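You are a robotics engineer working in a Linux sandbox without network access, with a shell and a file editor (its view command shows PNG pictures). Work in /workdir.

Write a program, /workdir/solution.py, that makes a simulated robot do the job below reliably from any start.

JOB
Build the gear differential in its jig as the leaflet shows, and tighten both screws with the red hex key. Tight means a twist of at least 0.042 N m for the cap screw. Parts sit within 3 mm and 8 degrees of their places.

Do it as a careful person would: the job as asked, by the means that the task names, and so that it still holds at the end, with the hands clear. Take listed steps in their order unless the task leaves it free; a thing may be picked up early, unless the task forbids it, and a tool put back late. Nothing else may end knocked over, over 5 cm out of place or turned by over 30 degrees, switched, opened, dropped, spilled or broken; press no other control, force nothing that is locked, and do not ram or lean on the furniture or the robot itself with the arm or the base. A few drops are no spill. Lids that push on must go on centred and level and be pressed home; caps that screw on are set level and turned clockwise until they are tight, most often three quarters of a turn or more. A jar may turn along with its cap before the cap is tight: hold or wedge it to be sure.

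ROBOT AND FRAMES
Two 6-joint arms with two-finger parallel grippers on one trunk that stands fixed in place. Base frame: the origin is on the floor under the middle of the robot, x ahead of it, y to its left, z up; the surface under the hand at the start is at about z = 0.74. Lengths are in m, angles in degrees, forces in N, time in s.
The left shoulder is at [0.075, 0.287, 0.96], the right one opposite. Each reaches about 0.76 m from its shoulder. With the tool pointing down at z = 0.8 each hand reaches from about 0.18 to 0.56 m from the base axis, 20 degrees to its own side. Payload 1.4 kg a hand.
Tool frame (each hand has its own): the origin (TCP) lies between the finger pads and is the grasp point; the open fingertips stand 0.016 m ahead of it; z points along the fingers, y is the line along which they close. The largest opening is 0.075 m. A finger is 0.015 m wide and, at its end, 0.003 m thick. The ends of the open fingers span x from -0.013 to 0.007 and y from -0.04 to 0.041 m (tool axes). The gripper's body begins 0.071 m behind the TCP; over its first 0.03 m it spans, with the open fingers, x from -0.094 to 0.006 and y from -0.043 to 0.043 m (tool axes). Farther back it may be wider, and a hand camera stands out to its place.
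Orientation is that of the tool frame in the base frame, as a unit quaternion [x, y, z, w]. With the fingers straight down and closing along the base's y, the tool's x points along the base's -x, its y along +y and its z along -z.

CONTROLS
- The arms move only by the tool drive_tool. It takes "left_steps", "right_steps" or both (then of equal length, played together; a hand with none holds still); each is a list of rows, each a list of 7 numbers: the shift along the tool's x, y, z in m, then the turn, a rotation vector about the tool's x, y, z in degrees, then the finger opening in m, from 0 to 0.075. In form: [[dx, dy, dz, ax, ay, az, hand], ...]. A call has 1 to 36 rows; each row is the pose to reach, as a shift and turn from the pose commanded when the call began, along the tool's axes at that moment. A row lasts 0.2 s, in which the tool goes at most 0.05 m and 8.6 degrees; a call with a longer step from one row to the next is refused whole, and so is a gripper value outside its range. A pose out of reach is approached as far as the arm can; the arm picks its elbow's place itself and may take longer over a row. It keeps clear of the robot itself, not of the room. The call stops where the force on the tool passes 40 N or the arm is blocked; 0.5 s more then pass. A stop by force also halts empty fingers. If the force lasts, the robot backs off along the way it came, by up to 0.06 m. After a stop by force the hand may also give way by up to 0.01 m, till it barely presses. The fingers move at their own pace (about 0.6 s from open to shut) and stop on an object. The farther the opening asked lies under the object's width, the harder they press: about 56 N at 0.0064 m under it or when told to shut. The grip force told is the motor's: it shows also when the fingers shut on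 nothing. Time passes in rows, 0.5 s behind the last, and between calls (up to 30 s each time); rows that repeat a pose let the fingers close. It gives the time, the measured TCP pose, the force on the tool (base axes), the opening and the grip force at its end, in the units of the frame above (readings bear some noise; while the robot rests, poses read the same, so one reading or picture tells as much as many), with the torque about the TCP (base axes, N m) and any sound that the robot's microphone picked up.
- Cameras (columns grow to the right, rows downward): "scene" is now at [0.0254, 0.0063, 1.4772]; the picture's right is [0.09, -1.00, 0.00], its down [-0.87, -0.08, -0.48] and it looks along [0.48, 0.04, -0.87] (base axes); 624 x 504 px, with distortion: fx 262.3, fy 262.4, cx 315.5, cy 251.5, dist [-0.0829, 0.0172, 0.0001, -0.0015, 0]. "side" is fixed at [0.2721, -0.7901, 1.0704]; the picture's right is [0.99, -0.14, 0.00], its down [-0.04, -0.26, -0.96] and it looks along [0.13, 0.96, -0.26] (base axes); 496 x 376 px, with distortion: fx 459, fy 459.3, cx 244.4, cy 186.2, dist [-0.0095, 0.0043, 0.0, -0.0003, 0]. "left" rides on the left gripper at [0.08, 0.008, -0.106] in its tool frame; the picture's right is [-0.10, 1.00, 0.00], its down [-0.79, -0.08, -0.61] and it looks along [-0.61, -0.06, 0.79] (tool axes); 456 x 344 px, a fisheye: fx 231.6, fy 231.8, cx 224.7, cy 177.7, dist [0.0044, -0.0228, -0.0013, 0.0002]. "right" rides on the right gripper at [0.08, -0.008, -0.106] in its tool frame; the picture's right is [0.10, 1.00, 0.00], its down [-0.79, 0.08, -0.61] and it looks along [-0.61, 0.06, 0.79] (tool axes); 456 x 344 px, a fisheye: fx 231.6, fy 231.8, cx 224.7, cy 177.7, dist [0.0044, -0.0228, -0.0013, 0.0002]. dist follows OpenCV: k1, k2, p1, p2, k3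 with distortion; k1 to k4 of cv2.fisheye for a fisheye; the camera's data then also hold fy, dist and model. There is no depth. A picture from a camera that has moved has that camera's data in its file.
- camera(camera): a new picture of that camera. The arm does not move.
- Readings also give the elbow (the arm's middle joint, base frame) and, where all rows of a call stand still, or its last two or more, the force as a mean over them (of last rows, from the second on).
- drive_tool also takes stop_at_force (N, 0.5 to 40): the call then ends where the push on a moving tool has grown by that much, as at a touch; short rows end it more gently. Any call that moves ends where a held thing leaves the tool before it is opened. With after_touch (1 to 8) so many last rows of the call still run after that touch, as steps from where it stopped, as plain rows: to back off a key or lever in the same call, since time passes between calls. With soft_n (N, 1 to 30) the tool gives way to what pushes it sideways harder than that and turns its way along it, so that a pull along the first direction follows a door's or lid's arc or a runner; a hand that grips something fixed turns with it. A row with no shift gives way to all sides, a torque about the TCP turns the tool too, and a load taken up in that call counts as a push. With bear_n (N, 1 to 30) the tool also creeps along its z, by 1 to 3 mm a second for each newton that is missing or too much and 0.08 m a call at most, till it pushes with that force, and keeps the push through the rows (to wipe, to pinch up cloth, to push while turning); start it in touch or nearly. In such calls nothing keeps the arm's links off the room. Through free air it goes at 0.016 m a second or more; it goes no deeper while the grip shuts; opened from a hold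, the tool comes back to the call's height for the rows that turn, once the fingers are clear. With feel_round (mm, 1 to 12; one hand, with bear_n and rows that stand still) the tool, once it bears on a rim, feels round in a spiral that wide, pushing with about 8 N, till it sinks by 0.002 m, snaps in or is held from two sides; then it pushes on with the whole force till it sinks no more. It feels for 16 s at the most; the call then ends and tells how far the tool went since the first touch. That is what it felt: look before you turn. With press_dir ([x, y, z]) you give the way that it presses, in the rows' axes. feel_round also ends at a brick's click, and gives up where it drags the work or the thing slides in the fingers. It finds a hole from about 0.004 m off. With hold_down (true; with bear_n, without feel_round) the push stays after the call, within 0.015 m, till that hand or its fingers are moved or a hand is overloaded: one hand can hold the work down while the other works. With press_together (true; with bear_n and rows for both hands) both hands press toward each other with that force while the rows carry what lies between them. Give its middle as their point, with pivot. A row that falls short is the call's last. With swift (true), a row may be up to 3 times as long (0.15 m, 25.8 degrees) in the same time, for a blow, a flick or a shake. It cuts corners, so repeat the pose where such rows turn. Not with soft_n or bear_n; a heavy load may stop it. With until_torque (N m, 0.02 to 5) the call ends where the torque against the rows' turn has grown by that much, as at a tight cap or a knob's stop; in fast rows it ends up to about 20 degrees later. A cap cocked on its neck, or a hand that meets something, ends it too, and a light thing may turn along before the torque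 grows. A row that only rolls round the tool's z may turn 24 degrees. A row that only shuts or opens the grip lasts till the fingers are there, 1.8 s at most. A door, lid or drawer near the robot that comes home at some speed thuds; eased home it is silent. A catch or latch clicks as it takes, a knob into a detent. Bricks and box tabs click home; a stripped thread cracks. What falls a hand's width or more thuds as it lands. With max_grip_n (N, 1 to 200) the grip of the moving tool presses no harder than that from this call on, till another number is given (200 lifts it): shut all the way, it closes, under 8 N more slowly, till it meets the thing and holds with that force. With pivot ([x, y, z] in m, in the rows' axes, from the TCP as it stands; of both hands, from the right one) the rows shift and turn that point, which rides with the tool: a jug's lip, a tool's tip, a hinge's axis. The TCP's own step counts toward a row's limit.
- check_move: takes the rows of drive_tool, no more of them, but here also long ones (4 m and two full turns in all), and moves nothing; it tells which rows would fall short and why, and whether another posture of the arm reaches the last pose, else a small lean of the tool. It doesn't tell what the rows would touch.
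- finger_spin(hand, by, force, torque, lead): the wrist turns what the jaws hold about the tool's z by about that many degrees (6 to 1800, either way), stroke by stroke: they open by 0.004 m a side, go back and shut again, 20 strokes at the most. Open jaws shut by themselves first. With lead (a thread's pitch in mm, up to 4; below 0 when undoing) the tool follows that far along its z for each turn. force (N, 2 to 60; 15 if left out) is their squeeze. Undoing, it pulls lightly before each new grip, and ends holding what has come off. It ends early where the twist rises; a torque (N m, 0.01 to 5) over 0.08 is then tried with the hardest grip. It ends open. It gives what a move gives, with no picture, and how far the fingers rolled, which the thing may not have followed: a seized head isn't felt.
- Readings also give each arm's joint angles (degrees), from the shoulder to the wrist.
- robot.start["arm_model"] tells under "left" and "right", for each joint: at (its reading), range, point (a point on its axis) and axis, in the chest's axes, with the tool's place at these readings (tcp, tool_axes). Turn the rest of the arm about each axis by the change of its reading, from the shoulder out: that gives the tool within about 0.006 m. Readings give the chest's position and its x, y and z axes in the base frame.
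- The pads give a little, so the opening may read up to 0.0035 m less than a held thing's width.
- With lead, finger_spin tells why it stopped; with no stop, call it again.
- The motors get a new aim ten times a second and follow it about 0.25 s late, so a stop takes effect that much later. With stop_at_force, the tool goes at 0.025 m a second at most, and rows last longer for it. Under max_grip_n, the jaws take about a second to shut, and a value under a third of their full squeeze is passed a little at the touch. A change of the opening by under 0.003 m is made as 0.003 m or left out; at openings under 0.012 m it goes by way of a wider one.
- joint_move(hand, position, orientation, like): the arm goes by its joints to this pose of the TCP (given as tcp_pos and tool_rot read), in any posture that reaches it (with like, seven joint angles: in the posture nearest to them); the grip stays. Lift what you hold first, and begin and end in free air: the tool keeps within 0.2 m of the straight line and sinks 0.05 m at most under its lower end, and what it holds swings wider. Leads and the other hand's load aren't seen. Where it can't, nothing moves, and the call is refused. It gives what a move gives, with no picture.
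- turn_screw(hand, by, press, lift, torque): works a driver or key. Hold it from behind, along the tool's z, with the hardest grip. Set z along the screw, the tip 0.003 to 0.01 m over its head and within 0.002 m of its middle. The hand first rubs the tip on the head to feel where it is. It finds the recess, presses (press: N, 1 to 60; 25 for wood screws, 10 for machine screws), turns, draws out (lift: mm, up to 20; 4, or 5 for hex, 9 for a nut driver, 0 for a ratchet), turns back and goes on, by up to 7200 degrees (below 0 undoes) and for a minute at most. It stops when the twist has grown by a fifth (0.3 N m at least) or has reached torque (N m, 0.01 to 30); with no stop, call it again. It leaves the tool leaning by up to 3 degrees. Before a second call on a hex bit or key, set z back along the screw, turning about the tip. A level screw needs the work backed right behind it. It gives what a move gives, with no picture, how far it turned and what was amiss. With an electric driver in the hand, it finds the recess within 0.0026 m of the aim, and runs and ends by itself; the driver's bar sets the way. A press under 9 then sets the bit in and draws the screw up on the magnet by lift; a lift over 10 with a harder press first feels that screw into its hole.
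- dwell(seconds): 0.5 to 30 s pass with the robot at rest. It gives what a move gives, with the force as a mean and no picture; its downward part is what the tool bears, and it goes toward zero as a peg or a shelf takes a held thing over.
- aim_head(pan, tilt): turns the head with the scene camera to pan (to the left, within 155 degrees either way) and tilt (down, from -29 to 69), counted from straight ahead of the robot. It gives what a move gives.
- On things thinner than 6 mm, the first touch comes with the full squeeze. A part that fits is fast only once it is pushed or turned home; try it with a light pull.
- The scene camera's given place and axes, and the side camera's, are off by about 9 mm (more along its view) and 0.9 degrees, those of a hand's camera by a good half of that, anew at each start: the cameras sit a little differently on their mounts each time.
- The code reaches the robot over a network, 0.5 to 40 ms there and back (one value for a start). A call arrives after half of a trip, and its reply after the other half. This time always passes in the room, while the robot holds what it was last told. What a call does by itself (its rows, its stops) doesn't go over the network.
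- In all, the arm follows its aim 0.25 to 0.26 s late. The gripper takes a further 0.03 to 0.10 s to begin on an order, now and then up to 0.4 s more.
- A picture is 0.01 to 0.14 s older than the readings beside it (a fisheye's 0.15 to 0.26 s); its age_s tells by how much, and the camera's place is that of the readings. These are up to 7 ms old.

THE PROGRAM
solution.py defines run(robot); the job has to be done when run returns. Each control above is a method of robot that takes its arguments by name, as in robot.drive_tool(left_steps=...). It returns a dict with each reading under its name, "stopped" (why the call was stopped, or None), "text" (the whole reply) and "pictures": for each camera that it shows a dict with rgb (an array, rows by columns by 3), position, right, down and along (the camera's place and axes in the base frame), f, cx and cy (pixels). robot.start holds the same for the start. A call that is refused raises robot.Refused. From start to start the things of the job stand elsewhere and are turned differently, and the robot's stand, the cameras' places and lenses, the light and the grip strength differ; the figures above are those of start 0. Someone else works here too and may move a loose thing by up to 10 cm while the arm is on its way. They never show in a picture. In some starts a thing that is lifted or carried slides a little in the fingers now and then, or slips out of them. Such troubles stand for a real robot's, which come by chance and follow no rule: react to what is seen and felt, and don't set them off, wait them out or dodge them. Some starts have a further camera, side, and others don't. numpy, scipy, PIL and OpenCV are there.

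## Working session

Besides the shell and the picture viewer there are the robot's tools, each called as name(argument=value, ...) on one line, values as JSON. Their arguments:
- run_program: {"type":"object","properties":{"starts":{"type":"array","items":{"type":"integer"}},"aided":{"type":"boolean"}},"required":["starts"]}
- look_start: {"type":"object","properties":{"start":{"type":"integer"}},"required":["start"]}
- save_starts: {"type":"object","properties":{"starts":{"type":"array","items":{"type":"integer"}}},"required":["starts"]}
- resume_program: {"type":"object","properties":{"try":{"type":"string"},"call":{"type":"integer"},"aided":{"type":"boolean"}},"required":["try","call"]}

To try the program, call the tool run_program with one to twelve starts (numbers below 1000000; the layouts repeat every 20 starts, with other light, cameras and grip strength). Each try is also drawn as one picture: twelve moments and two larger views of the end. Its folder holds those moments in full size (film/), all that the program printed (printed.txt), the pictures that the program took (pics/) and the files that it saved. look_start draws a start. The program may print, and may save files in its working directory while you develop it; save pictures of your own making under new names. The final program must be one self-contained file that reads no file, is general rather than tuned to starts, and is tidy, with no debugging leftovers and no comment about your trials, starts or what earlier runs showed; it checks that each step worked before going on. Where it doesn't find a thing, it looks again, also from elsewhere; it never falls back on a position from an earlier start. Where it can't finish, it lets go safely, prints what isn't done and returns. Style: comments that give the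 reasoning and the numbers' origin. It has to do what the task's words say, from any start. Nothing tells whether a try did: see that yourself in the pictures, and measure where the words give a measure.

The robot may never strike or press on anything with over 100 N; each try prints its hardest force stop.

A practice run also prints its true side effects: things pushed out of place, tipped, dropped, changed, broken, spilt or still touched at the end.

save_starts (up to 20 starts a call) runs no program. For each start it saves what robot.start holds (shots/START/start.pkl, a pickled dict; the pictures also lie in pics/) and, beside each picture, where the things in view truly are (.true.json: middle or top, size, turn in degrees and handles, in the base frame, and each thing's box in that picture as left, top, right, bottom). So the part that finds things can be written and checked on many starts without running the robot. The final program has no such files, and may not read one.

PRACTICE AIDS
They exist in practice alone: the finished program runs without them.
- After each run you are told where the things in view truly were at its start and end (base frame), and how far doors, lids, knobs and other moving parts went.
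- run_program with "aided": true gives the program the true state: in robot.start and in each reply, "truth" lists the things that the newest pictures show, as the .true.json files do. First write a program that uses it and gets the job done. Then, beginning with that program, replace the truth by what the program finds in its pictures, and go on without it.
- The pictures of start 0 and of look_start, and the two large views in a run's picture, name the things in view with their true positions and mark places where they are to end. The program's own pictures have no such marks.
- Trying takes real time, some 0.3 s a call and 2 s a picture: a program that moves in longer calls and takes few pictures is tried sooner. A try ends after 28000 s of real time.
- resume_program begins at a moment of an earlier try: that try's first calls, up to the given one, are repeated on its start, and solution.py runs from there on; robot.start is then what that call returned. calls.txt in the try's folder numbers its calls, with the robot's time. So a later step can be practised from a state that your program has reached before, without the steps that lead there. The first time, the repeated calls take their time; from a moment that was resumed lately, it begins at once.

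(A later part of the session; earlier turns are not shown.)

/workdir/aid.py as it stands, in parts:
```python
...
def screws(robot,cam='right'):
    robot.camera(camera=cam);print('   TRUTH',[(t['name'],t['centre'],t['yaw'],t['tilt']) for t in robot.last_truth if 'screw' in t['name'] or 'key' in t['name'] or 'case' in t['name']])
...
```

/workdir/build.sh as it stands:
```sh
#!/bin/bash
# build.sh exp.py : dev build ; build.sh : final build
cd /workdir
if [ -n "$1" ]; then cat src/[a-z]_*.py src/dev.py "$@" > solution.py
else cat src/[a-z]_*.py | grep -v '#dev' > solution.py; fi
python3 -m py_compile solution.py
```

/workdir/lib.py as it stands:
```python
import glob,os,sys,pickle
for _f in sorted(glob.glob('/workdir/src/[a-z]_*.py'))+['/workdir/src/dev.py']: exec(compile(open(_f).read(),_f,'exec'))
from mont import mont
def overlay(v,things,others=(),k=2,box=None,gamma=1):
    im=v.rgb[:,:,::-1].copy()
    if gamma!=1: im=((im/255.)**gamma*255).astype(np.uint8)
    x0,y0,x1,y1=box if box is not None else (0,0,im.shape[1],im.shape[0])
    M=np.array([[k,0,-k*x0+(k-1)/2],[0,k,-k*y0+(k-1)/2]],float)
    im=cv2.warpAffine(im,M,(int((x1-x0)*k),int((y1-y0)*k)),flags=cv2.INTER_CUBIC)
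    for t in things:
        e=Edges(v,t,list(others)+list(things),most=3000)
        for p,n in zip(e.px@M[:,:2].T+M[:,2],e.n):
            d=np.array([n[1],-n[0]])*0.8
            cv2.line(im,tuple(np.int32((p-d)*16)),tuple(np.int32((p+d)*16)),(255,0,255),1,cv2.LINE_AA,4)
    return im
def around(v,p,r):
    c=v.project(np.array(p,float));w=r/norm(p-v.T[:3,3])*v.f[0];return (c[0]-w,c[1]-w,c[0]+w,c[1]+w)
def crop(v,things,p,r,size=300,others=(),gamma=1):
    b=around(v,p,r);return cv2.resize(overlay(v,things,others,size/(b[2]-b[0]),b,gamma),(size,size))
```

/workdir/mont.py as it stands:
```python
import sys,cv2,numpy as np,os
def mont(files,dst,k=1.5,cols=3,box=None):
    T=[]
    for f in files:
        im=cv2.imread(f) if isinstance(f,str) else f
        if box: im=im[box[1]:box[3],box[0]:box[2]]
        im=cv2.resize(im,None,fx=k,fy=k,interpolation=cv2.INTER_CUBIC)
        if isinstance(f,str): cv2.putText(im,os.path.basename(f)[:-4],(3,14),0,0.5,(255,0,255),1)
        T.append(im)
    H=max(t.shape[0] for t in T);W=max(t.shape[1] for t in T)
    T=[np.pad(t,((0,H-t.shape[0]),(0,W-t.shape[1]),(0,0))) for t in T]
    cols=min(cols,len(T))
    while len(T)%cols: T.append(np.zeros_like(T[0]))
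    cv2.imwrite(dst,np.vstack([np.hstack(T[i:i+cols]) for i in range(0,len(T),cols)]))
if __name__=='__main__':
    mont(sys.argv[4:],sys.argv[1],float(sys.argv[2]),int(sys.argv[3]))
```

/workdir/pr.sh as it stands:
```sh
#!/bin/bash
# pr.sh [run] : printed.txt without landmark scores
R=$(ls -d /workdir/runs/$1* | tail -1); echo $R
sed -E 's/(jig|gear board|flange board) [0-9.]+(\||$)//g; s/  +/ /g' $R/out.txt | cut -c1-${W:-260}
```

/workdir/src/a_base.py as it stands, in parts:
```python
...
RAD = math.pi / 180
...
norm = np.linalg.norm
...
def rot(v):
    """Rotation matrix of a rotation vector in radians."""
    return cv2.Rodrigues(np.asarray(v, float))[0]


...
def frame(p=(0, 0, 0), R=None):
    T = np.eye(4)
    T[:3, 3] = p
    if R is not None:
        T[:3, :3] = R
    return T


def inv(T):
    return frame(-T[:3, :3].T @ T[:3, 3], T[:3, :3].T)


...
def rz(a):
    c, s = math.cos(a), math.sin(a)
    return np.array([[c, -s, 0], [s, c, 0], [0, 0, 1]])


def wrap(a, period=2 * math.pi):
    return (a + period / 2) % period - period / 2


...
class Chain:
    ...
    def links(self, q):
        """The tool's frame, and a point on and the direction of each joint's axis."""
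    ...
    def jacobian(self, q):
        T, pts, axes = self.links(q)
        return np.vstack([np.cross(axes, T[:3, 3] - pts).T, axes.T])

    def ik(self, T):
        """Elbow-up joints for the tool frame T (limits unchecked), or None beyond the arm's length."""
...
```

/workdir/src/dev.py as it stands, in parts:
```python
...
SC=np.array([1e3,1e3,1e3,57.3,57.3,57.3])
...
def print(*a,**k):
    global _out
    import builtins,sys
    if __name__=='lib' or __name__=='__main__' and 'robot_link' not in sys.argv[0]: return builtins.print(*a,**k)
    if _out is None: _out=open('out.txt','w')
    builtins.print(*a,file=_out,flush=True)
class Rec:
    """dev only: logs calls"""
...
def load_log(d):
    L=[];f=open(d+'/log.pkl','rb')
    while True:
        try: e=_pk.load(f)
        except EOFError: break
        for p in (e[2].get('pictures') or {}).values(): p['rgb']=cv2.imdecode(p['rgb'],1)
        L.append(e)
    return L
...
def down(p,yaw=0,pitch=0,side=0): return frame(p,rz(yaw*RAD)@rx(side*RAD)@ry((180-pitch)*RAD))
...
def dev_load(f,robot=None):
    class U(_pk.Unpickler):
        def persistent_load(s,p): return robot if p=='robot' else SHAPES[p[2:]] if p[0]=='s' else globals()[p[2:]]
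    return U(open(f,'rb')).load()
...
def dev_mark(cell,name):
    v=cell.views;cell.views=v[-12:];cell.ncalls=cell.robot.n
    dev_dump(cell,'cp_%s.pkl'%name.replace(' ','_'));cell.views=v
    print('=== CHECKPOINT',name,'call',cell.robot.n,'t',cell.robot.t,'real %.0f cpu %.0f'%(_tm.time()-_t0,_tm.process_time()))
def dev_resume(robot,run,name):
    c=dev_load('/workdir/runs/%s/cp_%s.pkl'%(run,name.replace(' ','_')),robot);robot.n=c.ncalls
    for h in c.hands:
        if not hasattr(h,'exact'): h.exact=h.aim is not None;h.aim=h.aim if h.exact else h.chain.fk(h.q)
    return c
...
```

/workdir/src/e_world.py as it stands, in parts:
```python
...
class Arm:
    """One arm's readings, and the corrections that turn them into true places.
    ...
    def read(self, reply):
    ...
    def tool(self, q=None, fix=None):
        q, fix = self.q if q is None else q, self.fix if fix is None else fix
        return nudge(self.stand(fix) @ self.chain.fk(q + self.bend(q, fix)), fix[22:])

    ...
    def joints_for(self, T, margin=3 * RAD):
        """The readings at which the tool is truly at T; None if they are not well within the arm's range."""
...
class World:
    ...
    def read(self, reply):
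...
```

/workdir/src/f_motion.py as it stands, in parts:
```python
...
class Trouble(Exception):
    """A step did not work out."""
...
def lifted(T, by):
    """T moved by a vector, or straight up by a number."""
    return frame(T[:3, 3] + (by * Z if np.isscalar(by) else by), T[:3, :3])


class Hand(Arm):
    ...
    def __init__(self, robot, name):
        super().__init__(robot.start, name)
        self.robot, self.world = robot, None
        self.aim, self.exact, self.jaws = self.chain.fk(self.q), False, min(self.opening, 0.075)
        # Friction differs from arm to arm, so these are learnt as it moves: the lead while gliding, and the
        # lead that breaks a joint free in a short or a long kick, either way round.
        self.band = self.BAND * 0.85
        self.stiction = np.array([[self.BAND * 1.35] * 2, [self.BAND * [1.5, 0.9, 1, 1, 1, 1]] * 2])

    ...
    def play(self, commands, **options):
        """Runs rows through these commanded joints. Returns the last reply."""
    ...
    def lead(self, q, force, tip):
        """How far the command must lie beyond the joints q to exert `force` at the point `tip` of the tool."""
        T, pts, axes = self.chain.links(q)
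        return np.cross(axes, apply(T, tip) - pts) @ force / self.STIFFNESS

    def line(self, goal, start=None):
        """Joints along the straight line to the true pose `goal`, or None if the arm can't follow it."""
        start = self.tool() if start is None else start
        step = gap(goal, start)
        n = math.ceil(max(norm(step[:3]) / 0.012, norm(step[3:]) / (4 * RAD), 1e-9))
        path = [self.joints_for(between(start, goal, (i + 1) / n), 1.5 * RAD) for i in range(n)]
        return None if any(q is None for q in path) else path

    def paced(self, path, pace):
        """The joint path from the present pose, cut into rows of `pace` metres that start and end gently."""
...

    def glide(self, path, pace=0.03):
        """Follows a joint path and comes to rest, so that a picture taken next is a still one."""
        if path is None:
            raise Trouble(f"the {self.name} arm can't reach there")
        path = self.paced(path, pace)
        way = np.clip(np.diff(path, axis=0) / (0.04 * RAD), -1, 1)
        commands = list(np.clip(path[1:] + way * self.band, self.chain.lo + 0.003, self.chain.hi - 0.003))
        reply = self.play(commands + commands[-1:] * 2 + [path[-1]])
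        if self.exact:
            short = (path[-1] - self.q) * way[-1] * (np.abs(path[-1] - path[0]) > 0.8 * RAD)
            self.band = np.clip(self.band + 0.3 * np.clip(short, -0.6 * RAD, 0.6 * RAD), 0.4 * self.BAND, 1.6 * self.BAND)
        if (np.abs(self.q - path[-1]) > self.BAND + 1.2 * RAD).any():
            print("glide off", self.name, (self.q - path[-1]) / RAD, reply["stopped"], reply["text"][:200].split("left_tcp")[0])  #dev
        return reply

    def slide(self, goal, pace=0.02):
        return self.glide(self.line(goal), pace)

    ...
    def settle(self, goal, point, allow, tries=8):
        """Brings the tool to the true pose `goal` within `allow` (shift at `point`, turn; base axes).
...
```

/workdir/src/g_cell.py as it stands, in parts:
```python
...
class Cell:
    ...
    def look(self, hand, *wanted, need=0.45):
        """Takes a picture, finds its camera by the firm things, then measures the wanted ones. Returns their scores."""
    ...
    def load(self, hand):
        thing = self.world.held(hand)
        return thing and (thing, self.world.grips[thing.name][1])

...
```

View /workdir/view/a.png

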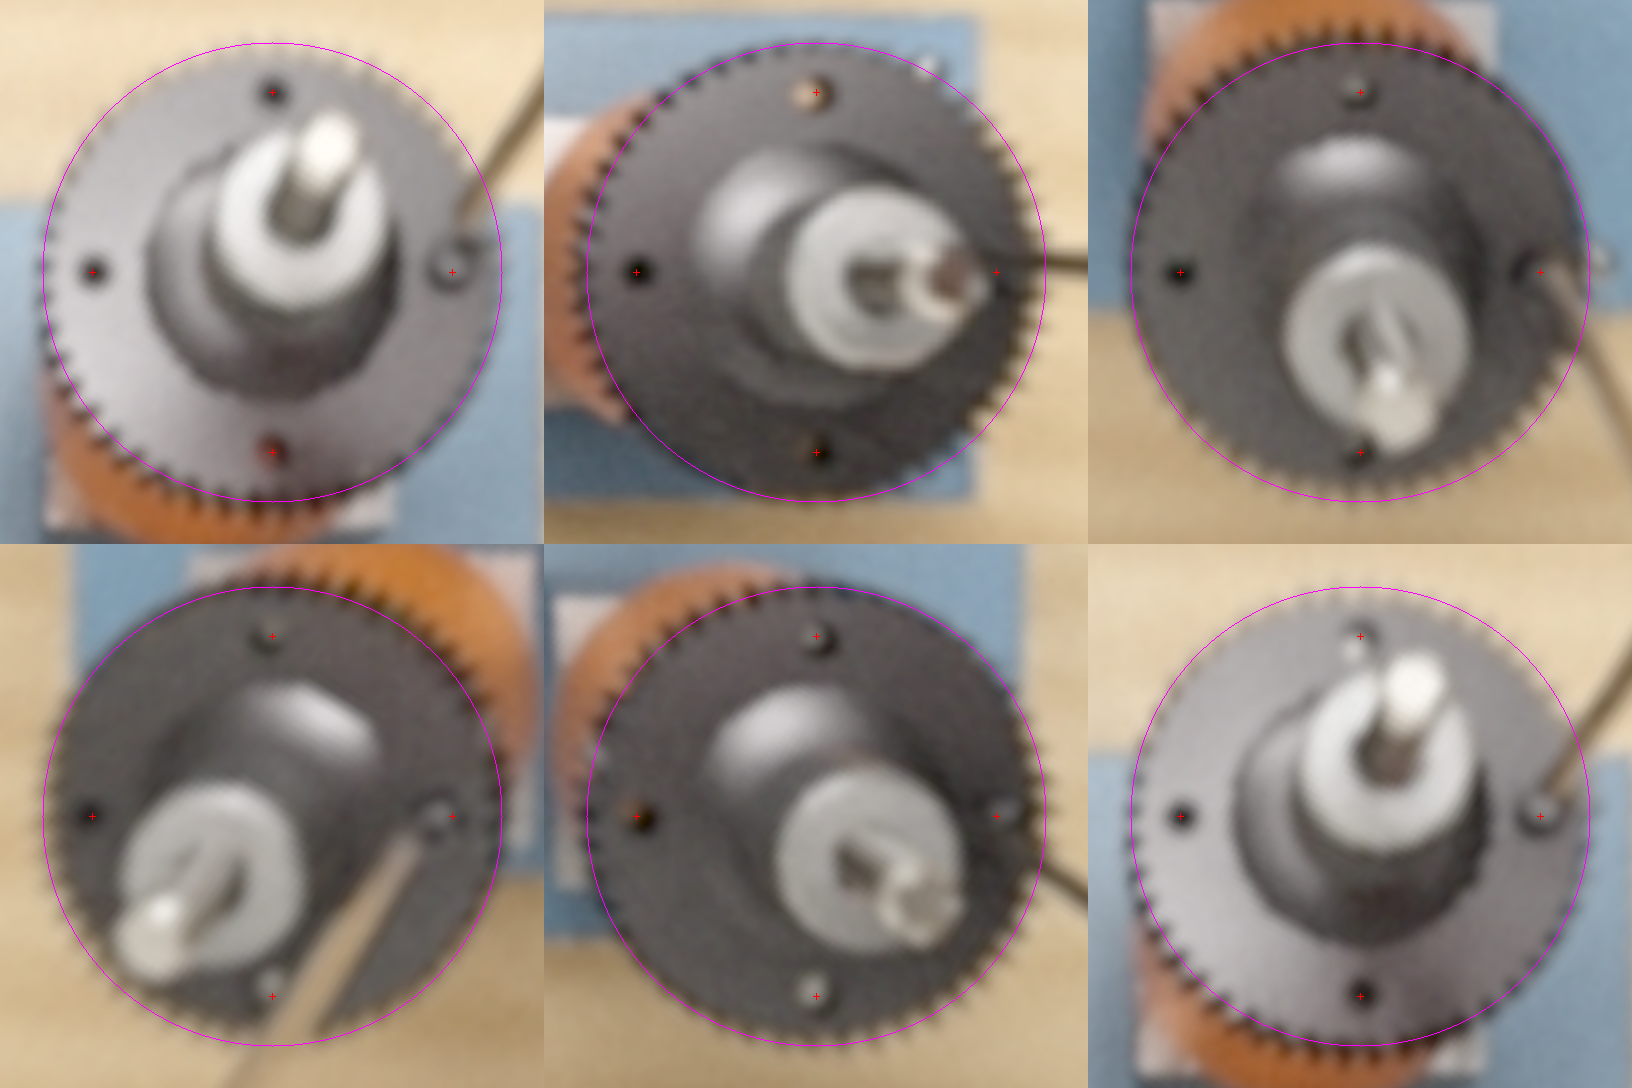

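```bash
cd /workdir; cat > t13.py <<'EOF'
from lib import *
# replay commanded joints from the rows: for each glide-like call print final command-lead and error
def calls(run,hand,first=None):
    L=load_log('runs/'+run);st=pickle.load(open('shots/1/start.pkl','rb'));A=Arm(st,hand);aim=first
    for i,(n,k,r,_) in enumerate(L):
        if n=='joint_move' and k['hand']==hand: aim=frame(k['position'],Rotation.from_quat(k['orientation']).as_matrix())
        q0=A.q
        if hand+'_tcp_pos' in r: A.read(r)
        if n=='drive_tool' and hand+'_steps' in k and aim is not None:
            P=[aim@frame(x[:3],rot(np.array(x[3:6])*RAD)) for x in k[hand+'_steps']];aim=P[-1]
            yield i,q0,np.array([A.chain.ik(T) for T in P]),A.q,r
if __name__=='__main__':
  c=dev_load('runs/025_start1/cp_stroke1.pkl');print(c.right.band/RAD,c.left.band/RAD)
  for i,q0,Q,q,r in calls('028_start1','right',c.right.aim):
    print(i,len(Q),'moved',((Q[-1]-q0)/RAD).round(1),'lead',((Q[-2]-Q[-1])/RAD).round(1),'err',((q-Q[-1])/RAD).round(1));print('    shoulder cmd',((Q[:,1]-q0[1])/RAD).round(1))
EOF
python3 t13.py
```

```text
[0.462 0.945 0.965 0.814 0.755 0.778] [0.385 1.461 0.983 0.651 0.833 0.355]
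4 13 moved [  0.1  -3.7   7.9 -17.5   6.2  61. ] lead [-0.1 -0.9  1.  -0.8  0.8  0.8] err [-0.1  1.1  0.2 -0.   0.1  0. ]
    shoulder cmd [ 1.3 -1.1 -1.8 -2.4 -2.9 -3.4 -3.9 -4.3 -4.5 -4.7 -4.7 -4.7 -3.7]
8 14 moved [-0.2 -1.7  0.8 -1.6 14.3 58.2] lead [-0.1  1.1 -0.9  0.8  0.7  0.8] err [-0.   0.4 -0.1  0.2 -0.1 -0.1]
    shoulder cmd [-2.2 -2.4 -2.6 -2.8 -2.9 -3.  -2.5 -1.  -0.7 -0.6 -0.5 -0.5 -0.5 -1.7]
12 14 moved [-0.4  3.1 -6.3 14.9  8.4 60.3] lead [ 0.   1.  -0.9  0.8  0.7  0.8] err [ 0.1 -0.3  0.2  0.1 -0.  -0.3]
    shoulder cmd [-1.1  1.   1.3  1.5  1.9  2.2  2.6  3.1  3.5  3.9  4.1  4.1  4.1  3.1]
16 17 moved [  0.2  -3.1   6.1 -16.4 -15.7 -89. ] lead [ 0.2  0.8 -1.   0.7 -0.7 -0.9] err [-0.   0.9 -0.2  0.4  0.2  0. ]
    shoulder cmd [-1.  -1.6 -2.1 -2.5 -3.  -3.3 -3.6 -3.9 -4.1 -4.2 -4.3 -3.2 -2.1 -2.3 -2.3 -2.3 -3.1]
20 17 moved [  0.7   4.   -8.7  19.6 -13.4 -89.9] lead [ 0.2  0.9 -0.9  0.6  0.8 -0.9] err [-0.1  0.1 -0.3  0.1  0.2 -0.2]
    shoulder cmd [-1.8  0.1  0.3  0.5  0.9  1.2  1.6  2.1  2.6  3.1  3.7  4.2  4.7  4.9  4.9  4.9  4. ]
```

```bash
cd /workdir; python3 - <<'EOF'
import re
s=open('src/f_motion.py').read()
s=s.replace("""        self.band = self.BAND * 0.85
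""","""        self.band = np.array([self.BAND * 0.85] * 2)
""")
s=s.replace("""        # Friction differs from arm to arm, so these are learnt as it moves: the lead while gliding, and the
        # lead that breaks a joint free in a short or a long kick, either way round.""","""        # Friction differs from arm to arm, so these are learnt as it moves, for either way round: the lead
        # while gliding, and the lead that breaks a joint free in a short or a long kick.""")
old=s[s.index("    def glide("):s.index("    def slide(")]
new='''    def led(self, path):
        """The commands that take the joints along a path (after its first point) in spite of their friction."""
        way = np.clip(np.diff(path, axis=0) / (0.04 * RAD), -1, 1)
        return np.clip(path[1:] + way * np.where(way > 0, self.band[1], self.band[0]), self.chain.lo + 0.003, self.chain.hi - 0.003)

    def glide(self, path, pace=0.03, free=True):
        """Follows a joint path and comes to rest, so that a picture taken next is a still one."""
        if path is None:
            raise Trouble(f"the {self.name} arm can't reach there")
        path = self.paced(path, pace)
        commands = list(self.led(path))
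        reply = self.play(commands + commands[-1:] * 2 + [path[-1]])
        if self.exact and free:
            last = path[-1] - path[max(0, len(path) - 5)]
            which = (last > 0).astype(int), range(6)
            clear = (np.abs(last) > 0.5 * RAD) & (last * (path[-1] - path[-2]) > 0.03 * RAD * np.abs(last))
            self.band[which] += 0.5 * np.clip((path[-1] - self.q) * np.sign(last), -0.8 * RAD, 0.8 * RAD) * clear
            self.band = np.clip(self.band, 0.3 * self.BAND, 1.8 * self.BAND)
        if (np.abs(self.q - path[-1]) > self.BAND + 1.2 * RAD).any():
            print("glide off", self.name, (self.q - path[-1]) / RAD, reply["stopped"], reply["text"][:200].split("left_tcp")[0])  #dev
        return reply

'''
s=s.replace(old,new)
s=s.replace("""    def slide(self, goal, pace=0.02):
        return self.glide(self.line(goal), pace)""","""    def slide(self, goal, pace=0.02, free=True):
        return self.glide(self.line(goal), pace, free)""")
open('src/f_motion.py','w').write(s)
s=open('src/dev.py').read()
s=s.replace("        if not hasattr(h,'exact')","        if h.band.ndim==1: h.band=np.array([h.band]*2);h.band[:,1]=[1.9*RAD,1.15*RAD]\n        if not hasattr(h,'exact')")
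open('src/dev.py','w').write(s)
EOF
cat > exp14.py <<'EOF'
def run(robot):
    robot=Rec(robot);c=dev_resume(robot,'028_start1','calibrated');hand=c.right;key=c.things['key'];a0=c.a0;top=np.array([.3553,.0428,.8195])
    G=lambda:c.world.grips['key'][1];rng=np.random.default_rng(1)
    pose=lambda a,z:frame(top+z*Z,rz(a*RAD))@inv(G())
    arc=lambda a,b,z:[hand.joints_for(pose(t,z),1.5*RAD) for t in np.linspace(a,b,2+int(abs(a-b)/6))]
    def turn(a,b,z,F,hold=1):
        path=np.array(arc(a,b,z));cmd=[k+hand.lead(q,-F*Z,G()[:3,3]) for q,k in zip(path[1:],hand.led(path))]
        r=hand.play(cmd+cmd[-1:]*hold);lag=wrap(math.atan2(key.T[1,0],key.T[0,0])/RAD-b,360);d=(key.T[:3,3]-top)*1e3
        print('   %4d'%(a0-b),d.round(1),'lag %.2f dq %.2f'%(lag,(cmd[-1]-hand.q)[5]/RAD),'T',r['right_wrist_torque'][2],[l for l in r['text'].split('\n') if 'sound' in l or 'crack' in l or 'hear' in l]);return lag,d
    a=0;F=3;ins=0
    for n in range(8):
        J=hand.chain.jacobian(hand.q);v=np.cross(J[3:,1],top-hand.chain.links(hand.q)[1][1]);off=v/v[2]*.0015
        for i in range(2):
            c.look(hand);hand.settle(lifted(pose(a0-a,0),off),top+off,np.array((.25,.25,.7,1,1,4))/SC,5)
        q=hand.q.copy();dq=np.zeros(6);dq[1]=hand.band[1,1]+.0015/abs(v[2]);tip=G()[:3,3]
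        hand.play([q+dq+hand.lead(q,-1*Z,tip),q+dq+hand.lead(q,-F*Z,tip)]);d=(key.T[:3,3]-top)*1e3;print('down',d.round(1),hand.force)
        lag=0;marked=0;first=a
        while a<187 and lag<12:
            inside=d[2]<-1.6 and norm(d[:2])<2.2
            if not inside and (norm(d[:2])>1.8 and a>first): break
            step=(6 if lag<.5 else 2) if inside else 12
            lag,d=turn(a0-a,a0-a-step,-.001,F+2*inside,0 if not inside else 1);a+=step
            if d[2]<-1.6 and not marked: marked=1;ins+=1;c.a=a;c.top2=top;dev_mark(c,'in%d'%n)
        screws(robot,'scene')
        if lag>=12: break
        turn(a0-a,a0-a+2.5,-.001,0);a-=2.5
        hand.slide(pose(a0-a,.005),.004,False);print('up',((key.T[:3,3]-top)*1e3).round(1))
        if a>130: hand.glide(arc(a0-a,a0,.006),.04);a=0;print('back',((key.T[:3,3]-top)*1e3).round(1),hand.band/RAD)
        c.a=a;c.top2=top;dev_mark(c,'stroke%d'%n)
        if ins>=3: break
EOF
./build.sh aid.py exp14.py
```

```text
(no output)
```

resume_program(try="028_start1", call=690, aided=true)

```text
start 1: the program ran to its end; ended at 1174 s after 93 calls; force stops 0; side effects: dif key is still touched; picture: runs/029_start1/film.png
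truly, at the start (base frame, m): differential case middle [0.245, 0.128, 0.762], turned 81.0 degrees; sun gear middle [0.364, 0.384, 0.759], turned 28.0 degrees; planet cross middle [0.46, 0.142, 0.748], turned 54.0 degrees; sun gear middle [0.41, 0.285, 0.767], turned -90.0 degrees; gasket middle [0.29, -0.144, 0.758], turned -85.0 degrees; ring gear middle [0.461, -0.132, 0.75], turned 102.0 degrees; hub bearing middle [0.283, -0.215, 0.76], turned -85.0 degrees; drive cup middle [0.27, 0.192, 0.759], turned 57.0 degrees; cap screw middle [0.36, -0.135, 0.757], turned -175.0 degrees; cap screw middle [0.293, -0.259, 0.757], turned -130.0 degrees; red hex key middle [0.397, -0.229, 0.795], turned -85.0 degrees; flange board middle [0.339, -0.186, 0.762], turned -85.0 degrees; differential jig middle [0.355, 0.02, 0.761], turned -90.0 degrees; gear board middle [0.355, 0.23, 0.759], turned -90.0 degrees
truly, at the end (base frame, m): differential case middle [0.355, 0.02, 0.791], turned 88.0 degrees; sun gear middle [0.344, 0.464, 0.75], turned 25.0 degrees; sun gear middle [0.355, 0.019, 0.823], turned -140.0 degrees; ring gear middle [0.355, 0.02, 0.819], turned 88.0 degrees; hub bearing middle [0.283, -0.215, 0.76], turned -85.0 degrees; drive cup middle [0.27, 0.192, 0.759], turned 57.0 degrees; cap screw middle [0.356, 0.042, 0.811], turned 177.0 degrees; cap screw middle [0.293, -0.259, 0.757], turned -130.0 degrees; red hex key middle [0.356, 0.042, 0.865], turned -46.0 degrees; differential jig middle [0.355, 0.02, 0.761], turned -90.0 degrees; gear board middle [0.355, 0.23, 0.759], turned -90.0 degrees; flange board middle [0.339, -0.186, 0.762], turned -85.0 degrees; differential leaflet middle [0.681, 0.074, 0.873], turned -104.0 degrees
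```

```bash
cd /workdir; ./pr.sh 029 | cut -c1-250 | grep -v '^ *settle \|look' | sed "s/ \[\]$//; s/differential //; s/('cap screw', .0.293[^)]*), //"
```

```text
/workdir/runs/029_start1
down [-0. 0.4 -1.8] [-1.1 -0.4 1.6]
 6 [ 0.2 0.8 -2.2] lag -0.34 dq 0.55 T 0.03
=== CHECKPOINT in0 call 704 t 1083.8 real 69 cpu 1
 12 [ 1.4 -0.2 -2. ] lag -0.30 dq 0.59 T 0.05
 18 [ 1.6 -0.7 -2. ] lag 0.17 dq 1.13 T 0.0
 24 [ 1.5 -0.6 -2. ] lag -0.04 dq 0.85 T 0.05
 30 [ 1.8 -0.8 -2.1] lag -0.20 dq 0.65 T 0.01
 36 [ 1.9 -1. -2.2] lag 0.06 dq 0.92 T 0.07
 42 [ 1.9 -1.1 -2.2] lag 0.11 dq 0.93 T 0.01
 48 [ 1.9 -1.1 -2.1] lag 0.15 dq 0.92 T 0.01
 54 [ 1.9 -1.4 -2.1] lag 0.19 dq 0.97 T 0.06
 TRUTH [('case', [0.355, 0.02, 0.791], 90.0, 0), ('cap screw', [0.355, 0.042, 0.811], -64.0, 0), ('red hex key', [0.355, 0.043, 0.864], -91.0, 1)]
 51 [-0.3 0.6 -1.6] lag 0.27 dq -0.76 T -0.01
up [ 1.7 -0.1 5.1]
=== CHECKPOINT stroke0 call 715 t 1095.9 real 122 cpu 1
down [-0.4 -0.5 -0.8] [-0.1 -0.4 5.4]
 63 [ 0.9 -1.5 0.4] lag 0.85 dq 1.84 T 0.02
 75 [ 0.8 -1.4 0.5] lag 0.81 dq 1.71 T 0.04
 87 [ 0.6 -1.7 0.5] lag 0.82 dq 1.69 T 0.06
 99 [ 0.6 -1.8 0.5] lag 0.80 dq 1.62 T 0.06
 TRUTH [('case', [0.355, 0.02, 0.791], 90.0, 0), ('cap screw', [0.355, 0.042, 0.81], -105.0, 0), ('red hex key', [0.354, 0.042, 0.866], -136.0, 1)]
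 97 [0.2 2.1 1.3] lag 0.49 dq -0.44 T -0.05
up [0.6 0.2 4.4]
=== CHECKPOINT stroke1 call 735 t 1116.2 real 146 cpu 2
down [ 0.3 -0.9 -2.8] [-0.1 -1.5 2.8]
 103 [ 1. -1.7 -2.4] lag 0.03 dq 0.89 T 0.04
=== CHECKPOINT in2 call 749 t 1131.2 real 161 cpu 3
 109 [ 1. -1.6 -2.6] lag -0.14 dq 0.68 T 0.04
 115 [ 0.8 -1.6 -3. ] lag 0.08 dq 0.88 T 0.0
 121 [ 0.8 -1.6 -3.3] lag 0.34 dq 1.12 T 0.02
 127 [ 0.9 -1.9 -3.2] lag 0.09 dq 0.89 T 0.03
 133 [ 1. -1.5 -3.2] lag 0.32 dq 1.10 T 0.07
 139 [ 0.6 -1.6 -3.3] lag 0.10 dq 0.84 T 0.04
 145 [ 0.3 -1.3 -3.4] lag 0.06 dq 0.74 T 0.06
 151 [ 0.6 -1.5 -3.2] lag 0.32 dq 1.07 T 0.02
 157 [ 0.1 -1.3 -3.5] lag 0.47 dq 1.16 T 0.07
 163 [ 0.6 -1.9 -3.5] lag 0.49 dq 1.28 T 0.06
 169 [ 0.6 -1.4 -3.5] lag 0.26 dq 0.95 T 0.11
 175 [ 0.2 -1. -3.4] lag 0.41 dq 1.04 T 0.12
 181 [ 0.2 -1.2 -3.5] lag 0.29 dq 0.95 T 0.12
 187 [ 0.1 -1.6 -3.6] lag 0.84 dq 1.58 T 0.19
 TRUTH [('case', [0.355, 0.02, 0.791], 88.0, 0), ('cap screw', [0.356, 0.042, 0.81], -179.0, 0), ('red hex key', [0.356, 0.042, 0.864], 136.0, 1)]
 184 [ 1.6 -0.7 -1.3] lag 0.07 dq -0.63 T 0.0
up [ 0.7 -2.7 -0.4]
back [ 1.9 -1.4 7.2] [[0.462 1.9 0.46 0.583 0.746 0.778]
 [0.462 1.023 0.811 0.33 0.746 0.823]]
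=== CHECKPOINT stroke2 call 767 t 1157.5 real 207 cpu 3
down [ 0.4 0.5 -2.6] [-1.2 -1.4 1.6]
 6 [ 1.6 0.6 -2.3] lag 0.77 dq 1.58 T 0.1
=== CHECKPOINT in3 call 777 t 1167.9 real 219 cpu 4
 8 [ 2. 0.4 -2.4] lag 0.76 dq 1.60 T 0.15
 10 [ 2.1 0.2 -2.2] lag 0.91 dq 1.74 T 0.16
 12 [ 2.3 -0.1 -2.1] lag 1.07 dq 1.89 T 0.22
 TRUTH [('case', [0.355, 0.02, 0.791], 88.0, 0), ('cap screw', [0.356, 0.042, 0.81], 177.0, 0), ('red hex key', [0.355, 0.043, 0.864], -48.0, 1)]
 9 [ 0.8 0.4 -2.7] lag 0.57 dq -0.24 T 0.02
up [ 0.9 -0.6 -1.3]
=== CHECKPOINT stroke3 call 783 t 1173.7 real 230 cpu 4
```

```bash
cd /workdir; cat > exp15.py <<'EOF'
def run(robot):
    robot=Rec(robot);c=dev_resume(robot,'029_start1','in3');hand=c.right;key=c.things['key'];a0=c.a0;top=c.top2+[.001,0,0]
    G=lambda:c.world.grips['key'][1]
    pose=lambda a,z:frame(top+z*Z,rz(a*RAD))@inv(G())
    arc=lambda a,b,z:[hand.joints_for(pose(t,z),1.5*RAD) for t in np.linspace(a,b,2+int(abs(a-b)/6))]
    def turn(a,b,z,F,hold=1):
        path=np.array(arc(a,b,z));cmd=[k+hand.lead(q,-F*Z,G()[:3,3]) for q,k in zip(path[1:],hand.led(path))]
        r=hand.play(cmd+cmd[-1:]*hold);lag=wrap(math.atan2(key.T[1,0],key.T[0,0])/RAD-b,360);d=(key.T[:3,3]-top)*1e3
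        tt=r['right_wrist_torque'][2]+np.cross(hand.tool()[:3,3]-key.T[:3,3],r['right_ft_force'])[2]
        print('   %4d'%(a0-b),d.round(1),'lag %.2f dq %.2f'%(lag,(cmd[-1]-hand.q)[5]/RAD),'T',r['right_wrist_torque'][2],'tip %.2f'%tt,r['right_ft_force'],hand.opening,[l for l in r['text'].split('\n') if 'sound' in l or 'crack' in l or 'hear' in l]);return lag,d
    a=c.a
    for n in range(30):
        lag,d=turn(a0-a,a0-a-4,-.002,5,2);a+=4
        if n%4==3: screws(robot,'scene')
        if lag>8: break
EOF
./build.sh aid.py exp15.py
```

```text
(no output)
```

resume_program(try="029_start1", call=777, aided=true)

```text
start 1: the program ran to its end; ended at 1203 s after 37 calls; force stops 0; side effects: dif key is still touched; picture: runs/030_start1/film.png
truly, at the start (base frame, m): differential case middle [0.245, 0.128, 0.762], turned 81.0 degrees; sun gear middle [0.364, 0.384, 0.759], turned 28.0 degrees; planet cross middle [0.46, 0.142, 0.748], turned 54.0 degrees; sun gear middle [0.41, 0.285, 0.767], turned -90.0 degrees; gasket middle [0.29, -0.144, 0.758], turned -85.0 degrees; ring gear middle [0.461, -0.132, 0.75], turned 102.0 degrees; hub bearing middle [0.283, -0.215, 0.76], turned -85.0 degrees; drive cup middle [0.27, 0.192, 0.759], turned 57.0 degrees; cap screw middle [0.36, -0.135, 0.757], turned -175.0 degrees; cap screw middle [0.293, -0.259, 0.757], turned -130.0 degrees; red hex key middle [0.397, -0.229, 0.795], turned -85.0 degrees; flange board middle [0.339, -0.186, 0.762], turned -85.0 degrees; differential jig middle [0.355, 0.02, 0.761], turned -90.0 degrees; gear board middle [0.355, 0.23, 0.759], turned -90.0 degrees
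truly, at the end (base frame, m): differential case middle [0.355, 0.02, 0.791], turned 87.0 degrees; sun gear middle [0.344, 0.464, 0.75], turned 25.0 degrees; sun gear middle [0.355, 0.02, 0.823], turned -141.0 degrees; ring gear middle [0.354, 0.02, 0.819], turned 88.0 degrees; hub bearing middle [0.283, -0.215, 0.76], turned -85.0 degrees; drive cup middle [0.27, 0.192, 0.759], turned 57.0 degrees; cap screw middle [0.356, 0.042, 0.81], turned 69.0 degrees; cap screw middle [0.293, -0.259, 0.757], turned -130.0 degrees; red hex key middle [0.356, 0.042, 0.864], turned -158.0 degrees; differential jig middle [0.355, 0.02, 0.761], turned -90.0 degrees; gear board middle [0.355, 0.23, 0.759], turned -90.0 degrees; flange board middle [0.339, -0.186, 0.762], turned -85.0 degrees; differential leaflet middle [0.681, 0.074, 0.873], turned -104.0 degrees
```

```bash
cd /workdir; ./pr.sh 030 | cut -c1-250 | grep -v '^ *settle \|look' | sed "s/ \[\]$//; s/differential //; s/('cap screw', .0.293[^)]*), //"
```

```text
/workdir/runs/030_start1
 10 [ 1.6 -0.3 -2.4] lag 0.70 dq 1.46 T 0.13 tip 0.12 [2.4, 3.2, 5.5] 0.013
 14 [ 1.7 -0.5 -2.4] lag 1.07 dq 1.84 T 0.17 tip 0.16 [1.5, 2.1, 4.2] 0.013
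 18 [ 1.5 -0.6 -2.5] lag 1.30 dq 2.14 T 0.21 tip 0.21 [1.0, 1.1, 1.4] 0.013
 22 [ 1.6 -0.5 -2.3] lag 1.22 dq 2.02 T 0.23 tip 0.22 [2.6, 2.3, 4.4] 0.013
 TRUTH [('case', [0.355, 0.02, 0.791], 88.0, 0), ('cap screw', [0.356, 0.042, 0.81], 167.0, 0), ('red hex key', [0.356, 0.043, 0.864], -58.0, 1)]
 26 [ 1.6 -0.5 -2.3] lag 1.30 dq 2.09 T 0.21 tip 0.20 [1.7, 2.0, 4.5] 0.013
 30 [ 1.7 -0.6 -2.5] lag 1.14 dq 1.95 T 0.24 tip 0.23 [2.0, 2.4, 5.1] 0.013
 34 [ 1.6 -0.7 -2.4] lag 1.50 dq 2.30 T 0.27 tip 0.26 [2.6, 2.3, 4.4] 0.013
 38 [ 1.8 -0.9 -2.4] lag 1.51 dq 2.34 T 0.28 tip 0.28 [0.9, 1.9, 3.1] 0.013
 TRUTH [('case', [0.355, 0.02, 0.791], 88.0, 1), ('cap screw', [0.356, 0.043, 0.81], 152.0, 1), ('red hex key', [0.356, 0.043, 0.864], -74.0, 1)]
 42 [ 1.7 -0.7 -2.4] lag 1.53 dq 2.33 T 0.3 tip 0.30 [1.6, 2.5, 3.9] 0.013
 46 [ 2. -0.6 -2.3] lag 1.72 dq 2.53 T 0.35 tip 0.34 [2.4, 3.4, 3.6] 0.013
 50 [ 2. -0.8 -2.3] lag 1.71 dq 2.51 T 0.33 tip 0.33 [1.4, 1.9, 4.2] 0.013
 54 [ 2. -0.7 -2.2] lag 2.01 dq 2.77 T 0.3 tip 0.30 [1.6, 1.9, 4.6] 0.013
 TRUTH [('case', [0.355, 0.02, 0.791], 88.0, 1), ('cap screw', [0.356, 0.043, 0.81], 137.0, 1), ('red hex key', [0.356, 0.043, 0.864], -89.0, 1)]
 58 [ 2. -1.1 -2.2] lag 1.74 dq 2.52 T 0.34 tip 0.34 [1.9, 1.9, 4.8] 0.013
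 62 [ 2. -1.1 -2.2] lag 1.99 dq 2.74 T 0.4 tip 0.39 [2.4, 2.7, 3.9] 0.013
 66 [ 2.1 -1.5 -2.1] lag 2.08 dq 2.84 T 0.38 tip 0.38 [2.1, 3.3, 4.5] 0.013
 70 [ 2.1 -1.6 -2.3] lag 2.20 dq 2.94 T 0.37 tip 0.37 [1.7, 2.0, 4.0] 0.013
 TRUTH [('case', [0.355, 0.02, 0.791], 88.0, 0), ('cap screw', [0.356, 0.043, 0.81], 122.0, 0), ('red hex key', [0.356, 0.043, 0.864], -105.0, 0)]
 74 [ 2. -1.5 -2.1] lag 2.31 dq 3.02 T 0.49 tip 0.49 [1.7, 1.5, 5.2] 0.013
 78 [ 2. -1.5 -2.2] lag 2.40 dq 3.09 T 0.43 tip 0.43 [1.4, 0.8, 1.4] 0.013
 82 [ 2. -1.7 -2. ] lag 2.38 dq 3.06 T 0.44 tip 0.43 [3.4, 2.2, 3.4] 0.013
 86 [ 2. -1.9 -2.1] lag 2.73 dq 3.41 T 0.48 tip 0.48 [0.8, 1.5, 3.2] 0.013
 TRUTH [('case', [0.355, 0.02, 0.791], 88.0, 0), ('cap screw', [0.356, 0.042, 0.81], 107.0, 0), ('red hex key', [0.356, 0.043, 0.864], -120.0, 0)]
 90 [ 2. -1.9 -2.2] lag 2.68 dq 3.35 T 0.46 tip 0.46 [3.0, 2.2, 3.8] 0.013
 94 [ 1.8 -2. -2.3] lag 2.34 dq 3.00 T 0.46 tip 0.46 [0.7, 1.0, 0.2] 0.013
 98 [ 2. -2.1 -2.2] lag 2.76 dq 3.44 T 0.45 tip 0.45 [0.5, 2.0, 3.0] 0.013
 102 [ 1.9 -2.2 -2.3] lag 2.74 dq 3.39 T 0.48 tip 0.48 [1.6, 1.5, 4.7] 0.013
 TRUTH [('case', [0.355, 0.02, 0.791], 88.0, 0), ('cap screw', [0.356, 0.042, 0.81], 91.0, 0), ('red hex key', [0.356, 0.042, 0.864], -136.0, 0)]
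 106 [ 1.8 -2.3 -2.6] lag 2.81 dq 3.44 T 0.47 tip 0.47 [0.3, 0.3, 5.7] 0.013
 110 [ 1.7 -2.4 -2.7] lag 3.48 dq 4.10 T 0.55 tip 0.55 [-0.7, -0.1, 3.7] 0.013
 114 [ 1.8 -2.5 -3. ] lag 3.44 dq 4.06 T 0.59 tip 0.59 [-0.7, -0.6, 5.1] 0.013
 118 [ 1.6 -2.4 -3.1] lag 3.56 dq 4.15 T 0.61 tip 0.61 [-1.0, -2.1, 5.0] 0.013
 TRUTH [('case', [0.355, 0.02, 0.791], 87.0, 0), ('cap screw', [0.356, 0.042, 0.81], 76.0, 0), ('red hex key', [0.356, 0.042, 0.864], -151.0, 0)]
 122 [ 1.6 -2.4 -3.2] lag 3.88 dq 4.44 T 0.58 tip 0.58 [-1.6, -1.8, 3.9] 0.013
 126 [ 1.6 -2.5 -3.3] lag 3.96 dq 4.54 T 0.64 tip 0.64 [-0.8, -2.3, 5.6] 0.013
```

```bash
cd /workdir
for d in runs/012_start*; do echo $d $(ls $d/v 2>/dev/null | wc -l) $(grep -c None $d/out.txt); done; cat runs/012_start22/out.txt | cut -c1-200; cat > t14.py <<'EOF'
from lib import *
ims=[]
for s in (22,24,26,27,31,37):
    L=load_log('runs/012_start%d'%s);p=[e[2]['pictures']['scene'] for e in L if 'scene' in (e[2].get('pictures') or {})][-1]
    ims.append(p['rgb'][:,:,::-1])
mont(ims,'view/a.png',1,3)
EOF
python3 t14.py
```

```text
runs/012_start22 10 0
runs/012_start23 10 0
runs/012_start24 10 0
runs/012_start26 10 0
runs/012_start27 10 0
runs/012_start29 10 0
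runs/012_start31 10 0
runs/012_start32 10 0
runs/012_start33 0 0
runs/012_start35 10 0
runs/012_start37 10 0
runs/012_start38 0 0
 look 9 left gear board 0.91|flange board 0.85
[] [-31.751  28.141  87.827  64.298   0.378 -21.699]
 look 11 left gear board 0.97|flange board 0.91
[] [-26.014  34.825  85.701  48.984   4.009  17.704]
 look 13 left gear board 0.92
[] [-49.704  15.615 115.864  47.457   0.602  29.207]
 look 15 left gear board 0.95
[] [  6.531  18.367 116.396  54.322   2.985 -13.701]
 look 17 left gear board 0.86
[] [  1.379  25.504 100.495  46.392  -7.189 -49.1  ]
 look 20 right flange board 0.82|gear board 0.91
[] [20.5   24.62  93.142 62.623 -0.402 10.399]
 look 22 right flange board 0.65|gear board 0.89
[] [ 16.07   32.884  90.385  49.295  -5.884 -26.105]
 look 24 right flange board 0.74
[] [ 35.977   6.769 126.892  47.228  -1.086 -41.404]
 look 26 right flange board 0.71
[] [-16.435  25.422 107.11   59.096  -1.98    5.596]
 look 28 right flange board 0.60
[] [-10.411  33.924  88.233  51.018   5.504  41.395]
=== CHECKPOINT survey call 29 t 48.3 real 28 cpu 3
```

View /workdir/view/a.png

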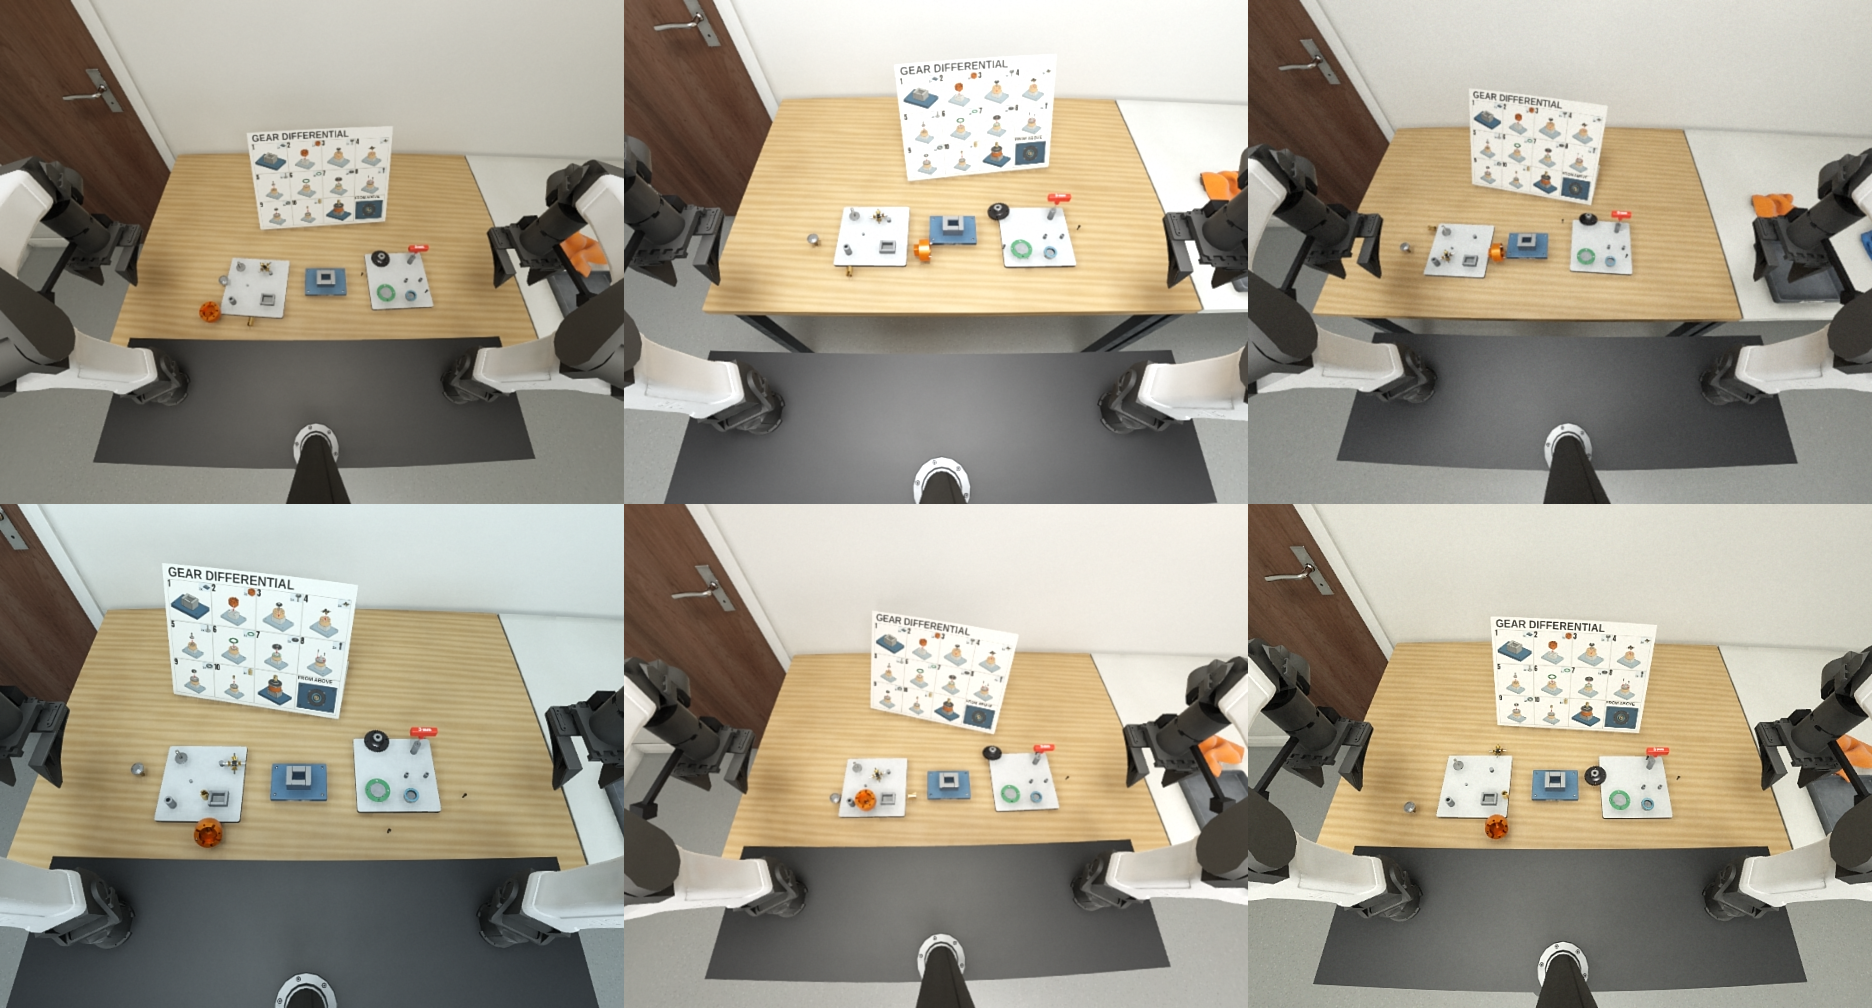

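```bash
cd /workdir; for s in 33 38; do cat runs/012_start$s/out.txt | cut -c1-200; tail -12 runs/012_start$s/printed.txt | cut -c1-200; done; python3 show.py 012_start27 -r 0 -n -c 4 -s 320 -g 1
```

```text
REFUSED drive_tool 0.0751 is not a number from 0 to 0.075
    reply = self.call("drive_tool", **{self.name + "_steps": np.array(rows).tolist()}, **options)
  File "solution.py", line 878, in call
    reply = getattr(self.robot, control)(**arguments)
  File "solution.py", line 1281, in f
    try: r=getattr(s.r,name)(**k)
           ~~~~~~~~~~~~~~~~~^^^^^
           ~~~~~~~~~~~~^^
Refused: 0.0751 is not a number from 0 to 0.075
REFUSED drive_tool 0.0751 is not a number from 0 to 0.075
    reply = self.call("drive_tool", **{self.name + "_steps": np.array(rows).tolist()}, **options)
  File "solution.py", line 878, in call
    reply = getattr(self.robot, control)(**arguments)
  File "solution.py", line 1281, in f
    try: r=getattr(s.r,name)(**k)
           ~~~~~~~~~~~~~~~~~^^^^^
           ~~~~~~~~~~~~^^
Refused: 0.0751 is not a number from 0 to 0.075
[9, 11, 13, 15, 17, 20, 22, 24, 26, 28]
```

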